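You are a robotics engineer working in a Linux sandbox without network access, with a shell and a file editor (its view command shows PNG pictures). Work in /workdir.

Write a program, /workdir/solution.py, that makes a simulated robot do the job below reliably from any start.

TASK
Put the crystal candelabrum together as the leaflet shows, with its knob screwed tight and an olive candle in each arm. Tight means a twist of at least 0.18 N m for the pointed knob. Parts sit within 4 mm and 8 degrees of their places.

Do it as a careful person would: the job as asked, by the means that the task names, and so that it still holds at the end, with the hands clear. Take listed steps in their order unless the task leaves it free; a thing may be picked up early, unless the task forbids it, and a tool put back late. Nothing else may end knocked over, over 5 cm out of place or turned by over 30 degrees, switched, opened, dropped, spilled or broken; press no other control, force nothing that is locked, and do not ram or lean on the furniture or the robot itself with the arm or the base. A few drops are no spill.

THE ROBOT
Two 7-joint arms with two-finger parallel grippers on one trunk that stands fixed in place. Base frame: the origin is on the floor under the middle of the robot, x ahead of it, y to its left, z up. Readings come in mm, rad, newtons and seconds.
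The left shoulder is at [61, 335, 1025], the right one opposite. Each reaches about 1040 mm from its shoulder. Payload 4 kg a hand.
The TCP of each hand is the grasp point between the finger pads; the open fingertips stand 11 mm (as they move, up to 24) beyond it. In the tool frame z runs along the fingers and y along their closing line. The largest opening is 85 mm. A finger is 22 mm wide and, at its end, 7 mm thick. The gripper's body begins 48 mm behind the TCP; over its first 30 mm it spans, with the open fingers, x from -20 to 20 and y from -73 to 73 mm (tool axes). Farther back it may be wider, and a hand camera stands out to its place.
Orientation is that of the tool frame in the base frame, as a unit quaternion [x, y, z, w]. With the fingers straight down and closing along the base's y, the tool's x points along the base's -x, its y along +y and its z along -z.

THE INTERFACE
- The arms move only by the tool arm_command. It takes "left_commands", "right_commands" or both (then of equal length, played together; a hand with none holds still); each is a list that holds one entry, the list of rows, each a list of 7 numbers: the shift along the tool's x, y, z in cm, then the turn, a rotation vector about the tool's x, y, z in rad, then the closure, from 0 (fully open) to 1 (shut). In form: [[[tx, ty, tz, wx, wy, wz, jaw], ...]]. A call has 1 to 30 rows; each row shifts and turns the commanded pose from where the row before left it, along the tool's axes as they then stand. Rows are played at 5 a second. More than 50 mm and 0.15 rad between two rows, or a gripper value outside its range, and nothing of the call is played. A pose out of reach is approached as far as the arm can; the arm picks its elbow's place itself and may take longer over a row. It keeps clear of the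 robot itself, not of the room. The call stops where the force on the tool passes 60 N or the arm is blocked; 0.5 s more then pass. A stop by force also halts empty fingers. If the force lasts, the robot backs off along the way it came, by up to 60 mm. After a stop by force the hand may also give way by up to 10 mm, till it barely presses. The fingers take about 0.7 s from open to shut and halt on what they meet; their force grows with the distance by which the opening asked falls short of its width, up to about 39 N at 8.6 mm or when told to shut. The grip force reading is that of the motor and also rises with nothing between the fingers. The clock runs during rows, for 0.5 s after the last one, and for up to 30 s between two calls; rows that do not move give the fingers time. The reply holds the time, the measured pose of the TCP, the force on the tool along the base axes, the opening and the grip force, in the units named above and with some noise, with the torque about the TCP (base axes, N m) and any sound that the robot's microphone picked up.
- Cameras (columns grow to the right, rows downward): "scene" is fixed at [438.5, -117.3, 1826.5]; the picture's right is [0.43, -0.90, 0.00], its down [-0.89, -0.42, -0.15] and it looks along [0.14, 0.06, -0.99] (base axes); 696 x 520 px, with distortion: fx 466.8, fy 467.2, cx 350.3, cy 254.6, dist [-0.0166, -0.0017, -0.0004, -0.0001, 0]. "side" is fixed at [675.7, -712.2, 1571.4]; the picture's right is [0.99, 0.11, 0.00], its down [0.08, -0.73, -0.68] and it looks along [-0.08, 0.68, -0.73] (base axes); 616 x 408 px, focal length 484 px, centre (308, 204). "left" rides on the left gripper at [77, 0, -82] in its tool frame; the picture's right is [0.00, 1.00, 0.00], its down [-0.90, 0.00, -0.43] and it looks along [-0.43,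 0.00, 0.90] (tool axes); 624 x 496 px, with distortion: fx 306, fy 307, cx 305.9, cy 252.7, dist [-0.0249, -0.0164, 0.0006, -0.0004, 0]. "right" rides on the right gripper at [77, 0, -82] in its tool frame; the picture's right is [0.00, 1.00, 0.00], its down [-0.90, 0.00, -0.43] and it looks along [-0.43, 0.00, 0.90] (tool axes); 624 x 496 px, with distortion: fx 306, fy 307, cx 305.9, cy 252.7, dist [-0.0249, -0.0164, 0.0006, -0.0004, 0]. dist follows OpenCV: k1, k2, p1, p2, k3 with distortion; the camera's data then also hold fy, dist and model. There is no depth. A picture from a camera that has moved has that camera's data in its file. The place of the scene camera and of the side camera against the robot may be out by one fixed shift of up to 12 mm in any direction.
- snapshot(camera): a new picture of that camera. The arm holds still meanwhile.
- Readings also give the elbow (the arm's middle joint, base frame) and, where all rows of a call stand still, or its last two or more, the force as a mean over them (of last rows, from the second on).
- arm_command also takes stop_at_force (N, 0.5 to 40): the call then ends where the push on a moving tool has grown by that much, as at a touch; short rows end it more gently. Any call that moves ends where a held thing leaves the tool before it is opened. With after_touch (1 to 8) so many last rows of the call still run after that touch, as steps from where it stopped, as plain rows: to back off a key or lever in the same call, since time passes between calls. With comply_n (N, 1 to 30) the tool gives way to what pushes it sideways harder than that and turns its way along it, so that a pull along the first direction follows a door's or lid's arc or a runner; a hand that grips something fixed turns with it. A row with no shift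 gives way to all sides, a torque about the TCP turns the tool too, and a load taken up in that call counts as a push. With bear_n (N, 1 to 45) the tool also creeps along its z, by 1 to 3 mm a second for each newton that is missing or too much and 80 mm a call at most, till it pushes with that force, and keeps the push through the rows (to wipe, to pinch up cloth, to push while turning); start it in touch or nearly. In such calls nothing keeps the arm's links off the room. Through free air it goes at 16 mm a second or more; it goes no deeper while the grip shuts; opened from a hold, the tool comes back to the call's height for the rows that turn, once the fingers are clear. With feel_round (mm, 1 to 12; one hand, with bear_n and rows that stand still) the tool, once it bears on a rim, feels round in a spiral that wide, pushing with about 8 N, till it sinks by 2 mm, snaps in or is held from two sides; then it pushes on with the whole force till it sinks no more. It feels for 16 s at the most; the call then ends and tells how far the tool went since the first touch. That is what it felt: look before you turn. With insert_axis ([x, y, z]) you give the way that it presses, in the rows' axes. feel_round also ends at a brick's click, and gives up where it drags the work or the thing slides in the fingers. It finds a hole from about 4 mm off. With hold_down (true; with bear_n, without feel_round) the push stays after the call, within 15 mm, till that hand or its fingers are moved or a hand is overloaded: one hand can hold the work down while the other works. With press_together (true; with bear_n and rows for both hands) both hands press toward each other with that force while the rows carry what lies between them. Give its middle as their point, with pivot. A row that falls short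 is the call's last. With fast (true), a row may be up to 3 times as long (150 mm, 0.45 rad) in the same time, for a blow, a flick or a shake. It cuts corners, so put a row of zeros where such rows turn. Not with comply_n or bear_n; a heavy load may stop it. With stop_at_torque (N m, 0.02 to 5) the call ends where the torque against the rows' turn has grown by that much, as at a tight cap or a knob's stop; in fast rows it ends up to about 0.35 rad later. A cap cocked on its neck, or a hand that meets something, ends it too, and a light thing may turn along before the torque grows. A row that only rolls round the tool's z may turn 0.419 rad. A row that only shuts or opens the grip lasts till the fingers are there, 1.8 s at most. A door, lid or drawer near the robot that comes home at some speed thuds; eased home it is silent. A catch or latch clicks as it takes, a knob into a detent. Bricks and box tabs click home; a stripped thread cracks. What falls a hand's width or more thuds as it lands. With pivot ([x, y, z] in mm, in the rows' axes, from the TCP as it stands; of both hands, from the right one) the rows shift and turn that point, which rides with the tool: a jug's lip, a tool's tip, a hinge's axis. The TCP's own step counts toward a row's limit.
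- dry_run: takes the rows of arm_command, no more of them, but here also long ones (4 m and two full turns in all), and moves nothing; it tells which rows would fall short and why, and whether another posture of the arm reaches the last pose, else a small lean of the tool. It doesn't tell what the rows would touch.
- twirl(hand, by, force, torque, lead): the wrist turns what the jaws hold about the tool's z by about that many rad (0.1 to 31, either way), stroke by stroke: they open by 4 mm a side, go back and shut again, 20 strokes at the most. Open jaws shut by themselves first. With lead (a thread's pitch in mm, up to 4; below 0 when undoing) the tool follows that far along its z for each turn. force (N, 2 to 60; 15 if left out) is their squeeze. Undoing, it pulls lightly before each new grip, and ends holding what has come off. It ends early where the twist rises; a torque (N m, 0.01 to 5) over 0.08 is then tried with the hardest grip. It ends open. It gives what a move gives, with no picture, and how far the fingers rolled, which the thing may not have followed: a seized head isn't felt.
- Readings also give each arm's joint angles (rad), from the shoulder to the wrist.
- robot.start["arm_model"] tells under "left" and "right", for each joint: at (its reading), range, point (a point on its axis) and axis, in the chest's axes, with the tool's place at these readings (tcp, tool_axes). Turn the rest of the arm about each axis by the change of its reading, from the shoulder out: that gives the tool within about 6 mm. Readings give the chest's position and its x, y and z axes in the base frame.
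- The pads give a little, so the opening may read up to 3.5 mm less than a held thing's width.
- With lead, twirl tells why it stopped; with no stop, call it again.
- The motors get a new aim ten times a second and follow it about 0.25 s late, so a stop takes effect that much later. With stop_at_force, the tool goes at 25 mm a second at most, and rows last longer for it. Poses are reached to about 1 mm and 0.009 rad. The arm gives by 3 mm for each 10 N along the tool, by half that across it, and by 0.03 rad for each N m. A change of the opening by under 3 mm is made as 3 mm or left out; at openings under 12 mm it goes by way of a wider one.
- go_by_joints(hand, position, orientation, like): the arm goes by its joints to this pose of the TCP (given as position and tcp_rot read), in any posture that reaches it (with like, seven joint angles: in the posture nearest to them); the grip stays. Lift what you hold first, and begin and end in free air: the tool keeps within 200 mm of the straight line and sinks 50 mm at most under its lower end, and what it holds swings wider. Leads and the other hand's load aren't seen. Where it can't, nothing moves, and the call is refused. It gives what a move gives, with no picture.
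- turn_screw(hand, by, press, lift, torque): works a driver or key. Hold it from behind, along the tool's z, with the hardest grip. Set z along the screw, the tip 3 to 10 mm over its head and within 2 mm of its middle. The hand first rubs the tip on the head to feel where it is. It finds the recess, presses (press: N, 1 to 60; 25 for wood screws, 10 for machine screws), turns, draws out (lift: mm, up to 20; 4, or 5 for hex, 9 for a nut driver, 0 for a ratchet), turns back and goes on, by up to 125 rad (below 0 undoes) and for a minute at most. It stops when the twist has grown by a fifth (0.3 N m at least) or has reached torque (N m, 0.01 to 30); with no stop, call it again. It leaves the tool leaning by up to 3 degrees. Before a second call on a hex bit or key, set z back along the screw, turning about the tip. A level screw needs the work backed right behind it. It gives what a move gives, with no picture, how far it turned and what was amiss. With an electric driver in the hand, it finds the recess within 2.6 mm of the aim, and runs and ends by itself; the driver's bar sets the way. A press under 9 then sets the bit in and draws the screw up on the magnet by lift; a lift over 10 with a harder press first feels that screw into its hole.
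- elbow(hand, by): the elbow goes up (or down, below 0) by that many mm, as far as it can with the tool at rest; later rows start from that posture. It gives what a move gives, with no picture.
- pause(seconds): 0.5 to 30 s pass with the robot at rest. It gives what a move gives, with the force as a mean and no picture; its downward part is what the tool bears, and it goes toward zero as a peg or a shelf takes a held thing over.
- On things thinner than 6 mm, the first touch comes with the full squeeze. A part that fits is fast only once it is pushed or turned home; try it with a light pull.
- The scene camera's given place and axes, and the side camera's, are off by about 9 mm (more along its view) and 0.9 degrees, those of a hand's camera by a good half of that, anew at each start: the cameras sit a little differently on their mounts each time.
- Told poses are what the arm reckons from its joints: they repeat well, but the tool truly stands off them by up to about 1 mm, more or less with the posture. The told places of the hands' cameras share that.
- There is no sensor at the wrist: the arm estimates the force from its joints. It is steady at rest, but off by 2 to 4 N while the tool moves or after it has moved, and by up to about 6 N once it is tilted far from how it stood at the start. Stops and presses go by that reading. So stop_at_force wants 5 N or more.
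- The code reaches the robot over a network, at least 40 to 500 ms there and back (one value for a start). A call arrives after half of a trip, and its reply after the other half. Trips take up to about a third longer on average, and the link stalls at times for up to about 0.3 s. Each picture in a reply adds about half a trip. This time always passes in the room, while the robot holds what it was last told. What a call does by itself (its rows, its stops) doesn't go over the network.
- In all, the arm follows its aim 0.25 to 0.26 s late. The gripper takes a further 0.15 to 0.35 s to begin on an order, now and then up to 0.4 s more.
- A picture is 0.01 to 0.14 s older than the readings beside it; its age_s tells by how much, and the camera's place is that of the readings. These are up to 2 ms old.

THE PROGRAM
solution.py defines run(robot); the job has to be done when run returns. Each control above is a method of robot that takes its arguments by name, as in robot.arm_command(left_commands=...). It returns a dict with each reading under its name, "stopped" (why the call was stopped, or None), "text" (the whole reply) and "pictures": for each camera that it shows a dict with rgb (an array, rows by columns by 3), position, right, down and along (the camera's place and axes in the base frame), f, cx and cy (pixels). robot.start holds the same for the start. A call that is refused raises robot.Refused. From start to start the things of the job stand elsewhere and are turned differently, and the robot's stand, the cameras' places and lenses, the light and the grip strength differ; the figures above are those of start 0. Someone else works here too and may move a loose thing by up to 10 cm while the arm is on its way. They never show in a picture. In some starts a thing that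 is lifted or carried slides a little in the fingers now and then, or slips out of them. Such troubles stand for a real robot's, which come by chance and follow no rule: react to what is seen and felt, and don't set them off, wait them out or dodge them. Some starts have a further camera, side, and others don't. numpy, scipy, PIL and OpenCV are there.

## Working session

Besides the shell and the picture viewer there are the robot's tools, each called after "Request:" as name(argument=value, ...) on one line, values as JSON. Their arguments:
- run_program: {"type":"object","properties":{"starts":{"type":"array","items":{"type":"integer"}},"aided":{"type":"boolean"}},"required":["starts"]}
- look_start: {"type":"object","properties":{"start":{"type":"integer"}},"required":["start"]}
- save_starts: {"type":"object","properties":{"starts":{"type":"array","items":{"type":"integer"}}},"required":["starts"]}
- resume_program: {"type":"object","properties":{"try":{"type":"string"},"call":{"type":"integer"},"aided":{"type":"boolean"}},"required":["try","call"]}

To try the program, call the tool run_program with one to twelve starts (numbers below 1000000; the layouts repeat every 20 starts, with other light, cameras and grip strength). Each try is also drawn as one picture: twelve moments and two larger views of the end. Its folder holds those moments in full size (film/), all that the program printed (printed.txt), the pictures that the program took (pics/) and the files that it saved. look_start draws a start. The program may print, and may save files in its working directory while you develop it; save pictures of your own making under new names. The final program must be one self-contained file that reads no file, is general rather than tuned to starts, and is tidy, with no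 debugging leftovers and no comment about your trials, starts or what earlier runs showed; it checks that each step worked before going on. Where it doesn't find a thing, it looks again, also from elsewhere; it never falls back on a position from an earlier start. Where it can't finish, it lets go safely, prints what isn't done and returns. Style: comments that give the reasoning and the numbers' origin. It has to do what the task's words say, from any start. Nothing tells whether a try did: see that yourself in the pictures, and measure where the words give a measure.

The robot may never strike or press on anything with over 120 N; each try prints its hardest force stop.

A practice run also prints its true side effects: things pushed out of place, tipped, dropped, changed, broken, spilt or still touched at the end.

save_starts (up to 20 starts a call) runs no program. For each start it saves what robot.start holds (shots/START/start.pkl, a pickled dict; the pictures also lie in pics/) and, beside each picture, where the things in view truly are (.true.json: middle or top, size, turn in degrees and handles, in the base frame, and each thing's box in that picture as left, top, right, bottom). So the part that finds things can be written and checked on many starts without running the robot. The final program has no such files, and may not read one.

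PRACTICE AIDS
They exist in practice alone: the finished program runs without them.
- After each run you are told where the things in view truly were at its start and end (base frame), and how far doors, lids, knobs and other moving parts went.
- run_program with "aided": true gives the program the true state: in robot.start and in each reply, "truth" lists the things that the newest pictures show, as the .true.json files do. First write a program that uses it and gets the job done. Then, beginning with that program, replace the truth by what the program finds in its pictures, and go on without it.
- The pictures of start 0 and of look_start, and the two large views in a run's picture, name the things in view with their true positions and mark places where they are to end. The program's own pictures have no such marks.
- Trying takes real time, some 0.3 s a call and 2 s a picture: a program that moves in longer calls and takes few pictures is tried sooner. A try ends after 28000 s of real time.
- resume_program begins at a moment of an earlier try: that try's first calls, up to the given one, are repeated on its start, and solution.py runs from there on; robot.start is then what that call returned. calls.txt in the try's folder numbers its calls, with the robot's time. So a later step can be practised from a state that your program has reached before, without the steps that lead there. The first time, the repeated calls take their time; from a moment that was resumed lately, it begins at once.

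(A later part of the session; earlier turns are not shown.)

View /workdir/my/a.png

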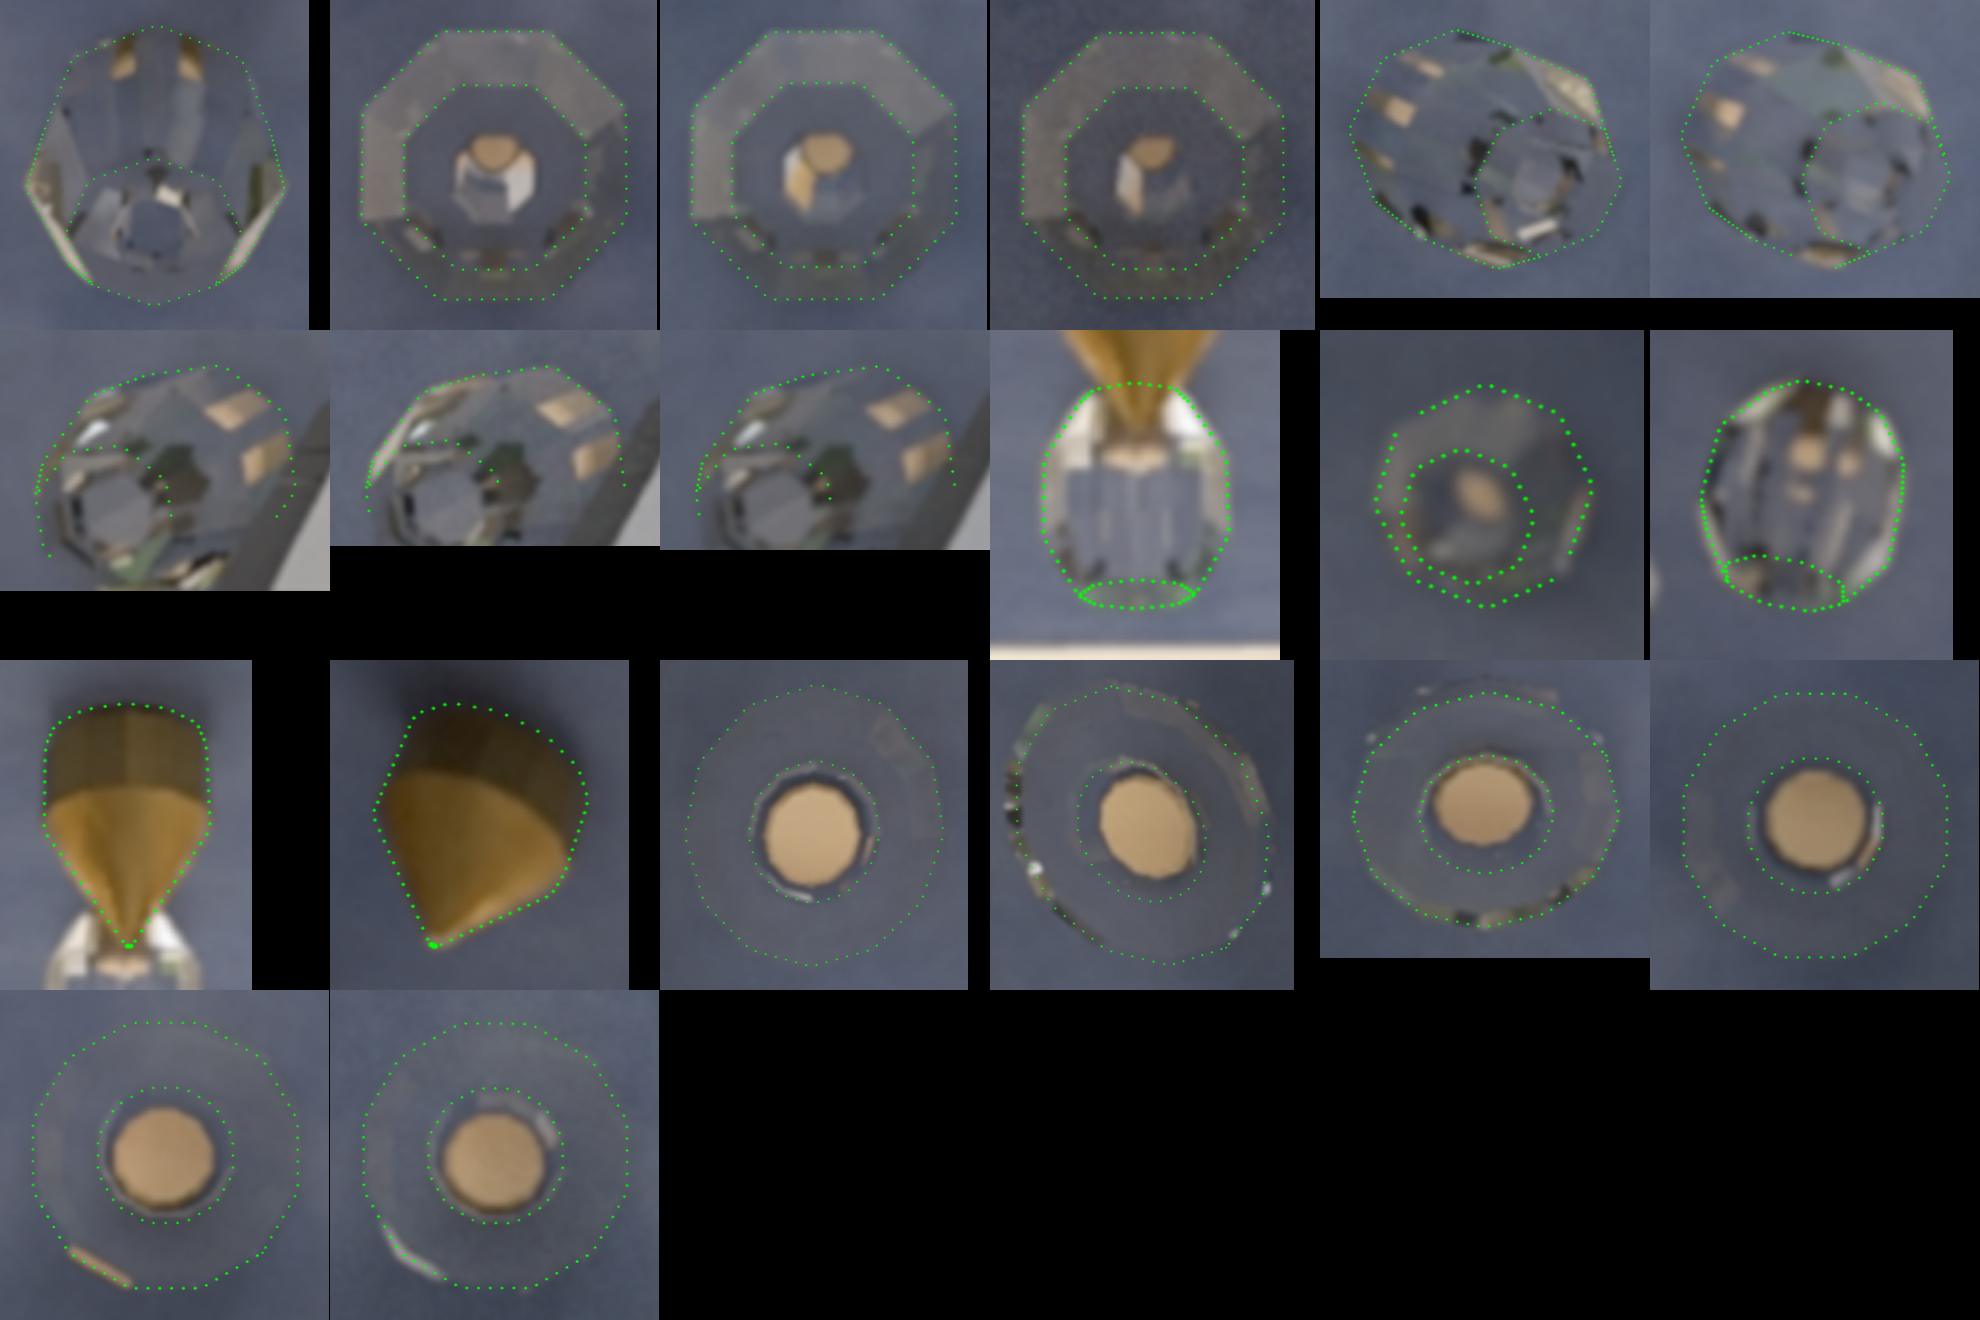

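View /workdir/my/b.png

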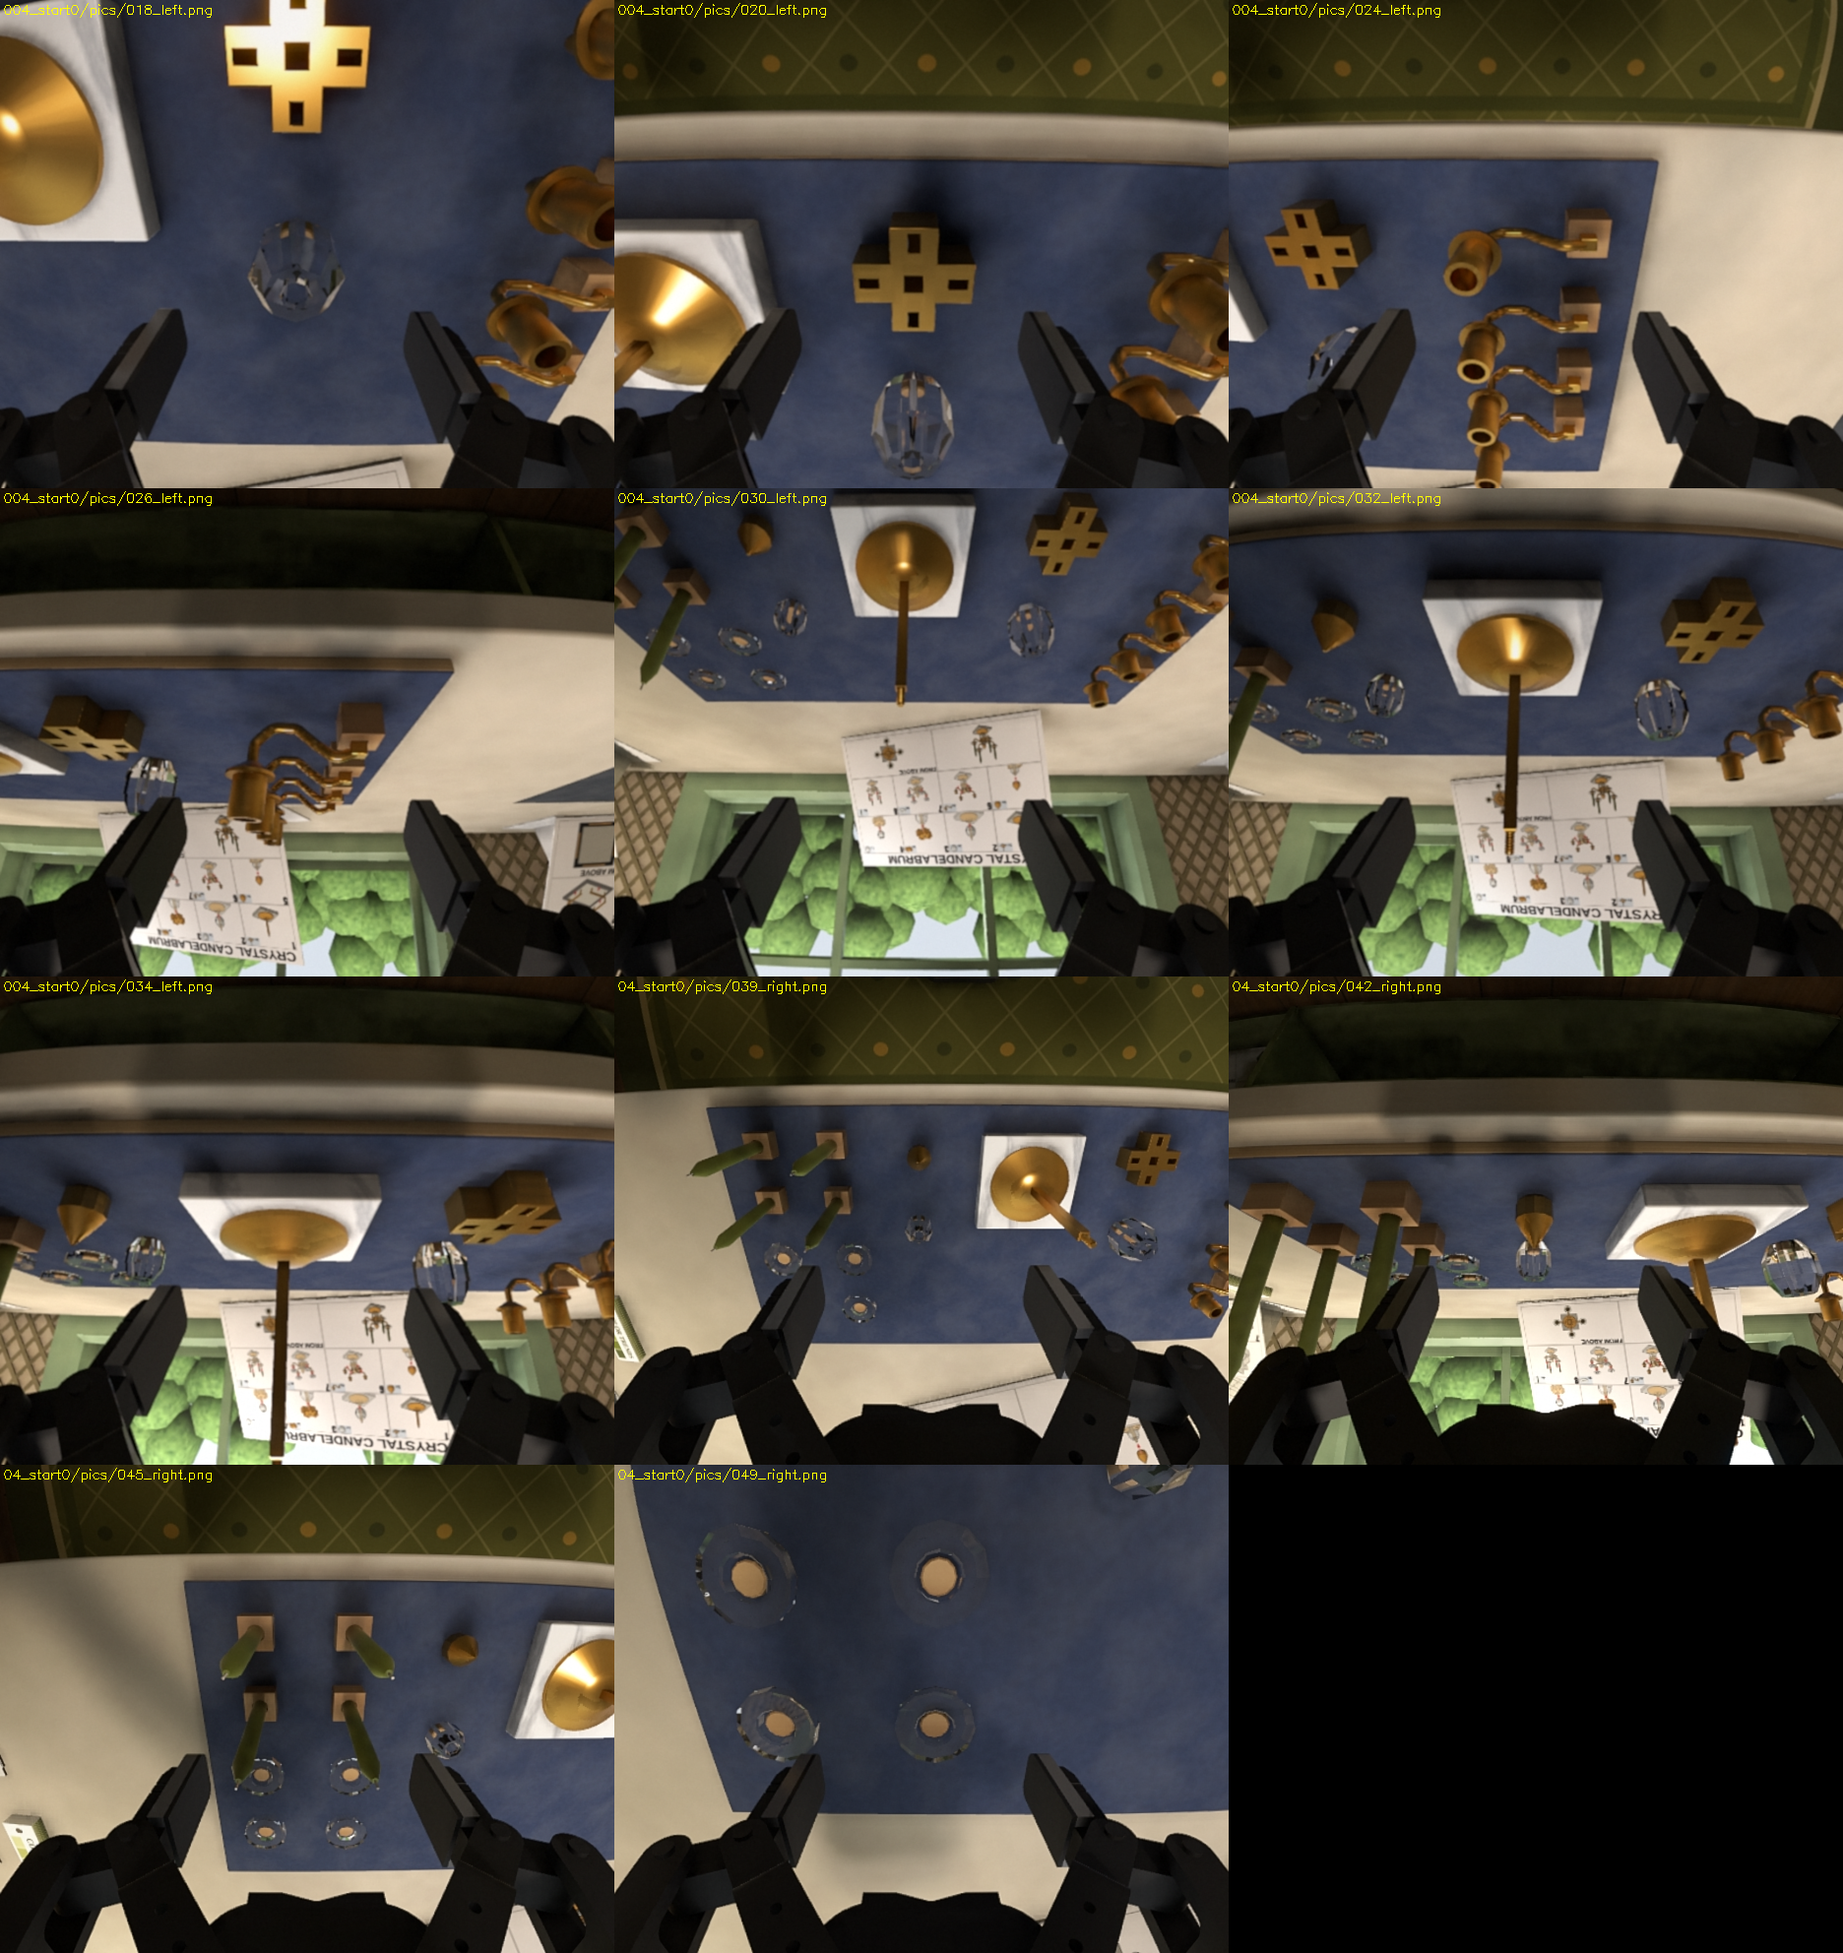

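```bash
cd /workdir && ls && ls my src runs && cat src/a_core.py
```

```text
my
pics
runs
shots
solution.py
src
start0
my:
a.png
a.txt
aided.py
aided_full.py
b.png
ba.py
base0.py
base1.py
c0.pkl
col.py
data.py
dev.py
ef.py
geo.py
m1.py
m_left.npy
m_right.npy
mont.py
mounts.pkl
rect.py
t1.py
t2.py
t3.py
t4.py
t5.py
t6.py
t7.py
t8.py
t9.py
tab.py
x1.npy
zoom.py

runs:
002_start1
003_start0
004_start0
005_start0
006_start0
007_start0
008_start0
009_start0
010_start0
011_start1
012_start22
012_start23
012_start24
012_start25
013_start26
013_start27
013_start28
013_start29
013_start30
013_start31

src:
a_core.py
import itertools
from functools import cached_property

import cv2
import numpy as np
from scipy import ndimage
from scipy.spatial import ConvexHull
from scipy.spatial.transform import Rotation

UP = np.array([0.0, 0.0, 1.0])


# ---------------------------------------------------------------- poses (4 x 4, mm and degrees)

def pose(xyz=(0, 0, 0), yaw=0.0, pitch=0.0, roll=0.0):
    T = np.eye(4)
    T[:3, :3] = Rotation.from_euler("ZYX", [yaw, pitch, roll], degrees=True).as_matrix()
    T[:3, 3] = xyz
    return T


def step(d):
    """The small motion d: a shift d[:3] and a rotation vector d[3:]."""
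    T = np.eye(4)
    T[:3, :3] = cv2.Rodrigues(np.radians(np.asarray(d[3:6], float)))[0]
    T[:3, 3] = d[:3]
    return T


def inverse(T):
    out = np.eye(4)
    out[:3, :3] = T[:3, :3].T
    out[:3, 3] = -T[:3, :3].T @ T[:3, 3]
    return out


def apply(T, points):
    return np.asarray(points, float) @ T[:3, :3].T + T[:3, 3]


def shifted(T, by):
    T = T.copy()
    T[:3, 3] += by
    return T


def heading(vector):
    return np.degrees(np.arctan2(vector[1], vector[0]))


def angle_between(a, b):
    return np.degrees(np.arccos(np.clip(np.dot(a, b) / np.linalg.norm(a) / np.linalg.norm(b), -1, 1)))


def wrap(angle, period=360.0):
    return (angle + period / 2) % period - period / 2


# ---------------------------------------------------------------- shapes

def circle(radius, z, sides=24):
    a = np.arange(sides) * 2 * np.pi / sides
    return np.c_[radius * np.cos(a), radius * np.sin(a), np.full(sides, float(z))]


def lathe(*profile, sides=24):
    """Corners of a turned solid with the given (radius, height) outline."""
    return np.vstack([circle(r, z, sides) for r, z in profile])


def box(xs, ys, zs):
    return np.array(list(itertools.product(xs, ys, zs)), float)


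def oblong(x, y, half_x, half_y, z):
    return np.array([[x + a * half_x, y + b * half_y, z] for a, b in ((-1, -1), (1, -1), (1, 1), (-1, 1))])


class Shape:
    """A union of convex solids, with points along every edge that a picture may show.

    `lines` are closed outlines on upward faces, such as the mouths of holes."""

    def __init__(self, solids, lines=(), spacing=2.0):
        self.solids = [np.asarray(s, float) for s in solids]
        self.corners = np.vstack(self.solids)
        hulls = [ConvexHull(s) for s in self.solids]
        self.faces = [np.unique(h.equations.round(4), axis=0) for h in hulls]
        rows = []

        def add(a, b, n1, n2, sharp, own=None):
            count = max(1, round(np.linalg.norm(b - a) / spacing))
            points = a + (b - a) * ((np.arange(count) + 0.5) / count)[:, None]
            if own is not None:  # an edge that runs into another of the solids is no edge
                sides = [self.depth(points + 0.3 * u - 0.05 * v, skip=own) for u, v in ((n1, n2), (n2, n1))]
                points = points[np.maximum(*sides) < 0]
            rows.extend([*p, *(b - a) / np.linalg.norm(b - a), *n1, *n2, sharp] for p in points)

        for own, hull in enumerate(hulls):
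            normals = hull.equations[:, :3]
            for i, (triangle, neighbours) in enumerate(zip(hull.simplices, hull.neighbors)):
                for k, j in enumerate(neighbours):
                    bend = normals[i] @ normals[j]
                    if i < j and bend < 0.9999:
                        add(*hull.points[np.delete(triangle, k)], normals[i], normals[j], bend < 0.6, own)
        for line in lines:
            for a, b in zip(line, np.roll(line, -1, axis=0)):
                add(a, b, UP, UP, True)
        rows = np.array(rows)
        self.points, self.tangents, self.n1, self.n2 = np.split(rows[:, :12], 4, axis=1)
        self.sharp = rows[:, 12] > 0

    def depth(self, points, skip=None):
        """How deep the points lie in the shape; outside, roughly minus their distance."""
        depth = np.full(len(points), -np.inf)
        for i, faces in enumerate(self.faces):
            if i != skip:
                depth = np.maximum(depth, -(points @ faces[:, :3].T + faces[:, 3]).max(axis=1))
        return depth

    def hides(self, eye, points):
        """Which lines of sight from the eye to the points pass through the shape."""
        hidden = np.zeros(len(points), bool)
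        for faces in self.faces:
            height = faces[:, :3] @ eye + faces[:, 3] + 0.05
            rate = (points - eye) @ faces[:, :3].T
            with np.errstate(divide="ignore", invalid="ignore"):
                crossing = -height / rate
            enter = np.where(rate < 0, crossing, 0).max(axis=1)
            leave = np.where(rate > 0, crossing, 1).min(axis=1)
            hidden |= enter < np.minimum(leave, 0.999)
        return hidden

    def edges(self, eye):
        """Points and tangents of the outline and of the sharp edges that face the eye."""
        sight = eye - self.points
        a, b = (np.einsum("ij,ij->i", n, sight) > 0 for n in (self.n1, self.n2))
        shown = np.flatnonzero((a != b) | (a & self.sharp))
        if len(self.solids) > 1:
            shown = shown[~self.hides(eye, self.points[shown])]
        return self.points[shown], self.tangents[shown]


# ---------------------------------------------------------------- the gripper

FULL_GAP = 85.3


def fingertip(gap):
    """How far the fingertips stand beyond the TCP: they swing on links, from 11 mm to 24.4 mm."""
    return np.interp(gap, [0, 21, 31, 42, 53, 64, 75, FULL_GAP], [24.4, 24.3, 23.6, 22.4, 20.7, 18.3, 15.1, 11.0])


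def finger_solids(gap):
    tip, inner = fingertip(gap), gap / 2
    solids = [box((-21, 21), (-45, 45), (-95, -47))]
    for s in (-1, 1):
        solids.append(box((-11, 11), (s * inner, s * (inner + 7.5)), (tip - 38, tip)))
        solids.append(np.vstack([box((-14, 14), (s * (inner + 0.5), s * (inner + 21)), (tip - 62, tip - 40)),
                                 box((-14, 14), (s * (inner + 7), s * (inner + 14)), (tip - 34,))]))
        solids.append(np.vstack([box((-20, 20), (s * (inner + 12), s * (inner + 26)), (tip - 44,)),
                                 box((-20, 20), (s * 10, s * max(64, inner + 33)), (-80,))]))
    return solids


# ---------------------------------------------------------------- pictures

def camera_pose(picture):
    T = np.eye(4)
    u, _, vt = np.linalg.svd(np.array([picture["right"], picture["down"], picture["along"]], float).T)
    T[:3, :3], T[:3, 3] = u @ vt, picture["position"]
    return T


def sample(image, uv):
    """Values of the image at the points uv (... x 2), interpolated."""
    flat = np.clip(uv, -9, 9999).reshape(-1, 2).astype(np.float32)
    grid = np.resize(flat, (len(flat) // 512 + 1, 512, 2))  # remap takes no long rows
    values = cv2.remap(image, grid, None, cv2.INTER_LINEAR, borderMode=cv2.BORDER_CONSTANT)
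    return values.reshape(-1, *image.shape[2:])[:len(flat)].reshape(uv.shape[:-1] + image.shape[2:])


class View:
    """One picture of a hand's camera, with the pose of the tool that took it."""

    def __init__(self, hand, picture, gap):
        self.hand, self.gap = hand, gap
        self.tool = camera_pose(picture) @ inverse(hand.told_mount)
        self.focal = np.array([picture["f"], picture.get("fy", picture["f"])], float)
        self.centre = np.array([picture["cx"], picture["cy"]], float)
        self.distortion = np.array(picture.get("dist", [0] * 5), float)
        self.rgb = cv2.GaussianBlur(np.asarray(picture["rgb"], np.float32), (0, 0), 0.7)

    @property
    def camera(self):
        return self.tool @ self.hand.mount

    def pixels(self, q):
        """Picture positions of points in the camera's axes."""
        depth = np.maximum(q[..., 2], 1.0)
        x, y = q[..., 0] / depth, q[..., 1] / depth
        k1, k2, p1, p2, k3 = self.distortion
        r = np.minimum(x * x + y * y, 2.2)  # beyond the picture's corners the polynomial folds back
        g = 1 + r * (k1 + r * (k2 + r * k3))
        u = x * g + 2 * p1 * x * y + p2 * (r + 2 * x * x)
        v = y * g + 2 * p2 * x * y + p1 * (r + 2 * y * y)
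        return np.stack([u, v], -1) * self.focal + self.centre

    def project(self, points):
        return self.pixels(apply(inverse(self.camera), points))

    def rays(self, uv):
        K = np.array([[self.focal[0], 0, self.centre[0]], [0, self.focal[1], self.centre[1]], [0, 0, 1]])
        flat = cv2.undistortPoints(np.asarray(uv, float).reshape(-1, 1, 2), K, self.distortion).reshape(-1, 2)
        rays = np.c_[flat, np.ones(len(flat))] @ self.camera[:3, :3].T
        return rays / np.linalg.norm(rays, axis=1, keepdims=True)

    def cover(self, solids, T):
        """Mask of the pixels that the solids cover when they stand at T in the camera's axes."""
        mask = np.zeros(self.rgb.shape[:2], np.uint8)
        for solid in solids:
            outline = np.clip(self.pixels(apply(T, solid)), -3000, 3000)
            cv2.fillConvexPoly(mask, cv2.convexHull(outline.round().astype(np.int32)), 1)
        return mask

    @cached_property
    def free(self):
        """1 where the picture is not filled by the hand's own fingers."""
        margin = 5 if self.hand.calibrated else 25
        fingers = cv2.dilate(self.cover(finger_solids(self.gap), inverse(self.hand.mount)), np.ones((margin,) * 2))
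        return np.pad(1 - fingers[4:-4, 4:-4], 4).astype(np.float32)

    @cached_property
    def tensor(self):
        """The products xx, xy and yy of the colour gradient."""
        gx, gy = (cv2.Sobel(self.rgb, cv2.CV_32F, *d, scale=1 / 8) for d in ((1, 0), (0, 1)))
        return np.stack([(gx * gx).sum(2), (gx * gy).sum(2), (gy * gy).sum(2)], -1)

    def edges(self, shape, T, behind=(), masked=True):
        """Visible edge points of a shape at T in the camera's axes, their pixels and their normals there.

        `behind` lists what may stand in front of it, as (shape, pose in the base frame)."""
        points, tangents = shape.edges(inverse(T)[:3, 3])
        uv = self.pixels(apply(T, points))
        along = self.pixels(apply(T, points + tangents)) - uv
        length = np.linalg.norm(along, axis=1)
        depth = apply(T, points)[:, 2]
        shown = (length * depth > 0.3 * self.focal[0]) & (depth > 20)  # not seen end-on
        if masked:
            shown &= sample(self.free, uv) > 0.5
        for other, at in behind:
            to_other = inverse(at) @ self.camera
            shown[shown] = ~other.hides(to_other[:3, 3], apply(to_other @ T, points[shown]))
        return points[shown], uv[shown], along[shown, ::-1] * (1, -1) / length[shown, None]

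    def nearest_edges(self, uv, normals, reach):
        """Offsets along the normals to the best colour edge within reach (px), and its slope."""
        t = np.arange(-reach - 1, reach + 1.01, 0.5)
        profile = sample(self.rgb, uv[:, None] + normals[:, None] * t[:, None])
        slope = np.linalg.norm(profile[:, 2:] - profile[:, :-2], axis=2)
        left, mid, right = slope[:, :-2], slope[:, 1:-1], slope[:, 2:]
        merit = np.where((mid >= left) & (mid > right), np.sqrt(mid) * np.exp(-0.5 * (t[2:-2] / reach) ** 2), 0)
        best = np.arange(len(uv)), merit.argmax(axis=1)
        left, mid, right = left[best], mid[best], right[best]
        offset = t[2:-2][best[1]] + 0.25 * (left - right) / np.minimum(left - 2 * mid + right, -1e-6)
        return np.clip(offset, -reach - 1, reach + 1), np.where(merit[best] > 0, mid, 0)

    def edge_match(self, uv, normals, full):
        """From -1 to 1: how much more the picture changes across the edges than along them."""
        J = sample(self.tensor, uv)
        nx, ny = normals[..., 0], normals[..., 1]
        across = J[..., 0] * nx * nx + 2 * J[..., 1] * nx * ny + J[..., 2] * ny * ny
        total = J[..., 0] + J[..., 2]
        return (2 * across - total) / (total + full ** 2)


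def fit_edges(items, spread, reaches, faint=4.0):
    """Parameters x, each near 0 within its `spread`, that lay the shapes' edges on the pictures' edges.

    An item is (view, shape, x -> pose in the camera's axes, what hides it, whether the fingers do).
    Returns x and the share of the edge points that found an edge within a pixel."""
    spread = np.asarray(spread, float)
    x, free, support = np.zeros(len(spread)), np.flatnonzero(spread), 0.0
    for reach in reaches:
        errors, slopes, weights = [], [], []
        for view, shape, place, behind, masked in items:
            points, uv, normals = view.edges(shape, place(x), behind, masked)
            if len(points):
                offset, strength = view.nearest_edges(uv, normals, reach)
                moved = [view.pixels(apply(place(x + 0.01 * e), points)) - uv for e in np.eye(len(x))[free]]
                errors.append(offset)
                slopes.append(np.einsum("kij,ij->ik", np.array(moved), normals) / 0.01)
                weights.append(strength ** 2 / (strength ** 2 + faint ** 2))
        if not errors:
            return x, 0.0
        error, J, weight = np.concatenate(errors), np.vstack(slopes), np.concatenate(weights)
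        # Neighbouring points err together, so each counts as a measurement of 1 px only.
        prior, dx = spread[free] ** -2.0, np.zeros(len(free))
        for _ in range(5):
            w = weight / (1 + ((error - J @ dx) / max(0.5, reach / 3)) ** 2)
            dx = np.linalg.solve(J.T @ (J * w[:, None]) + np.diag(prior), J.T @ (w * error) - prior * x[free])
        x[free] += dx
        support = float(np.mean(weight * (abs(error - J @ dx) < 1)))
    return x, support
```

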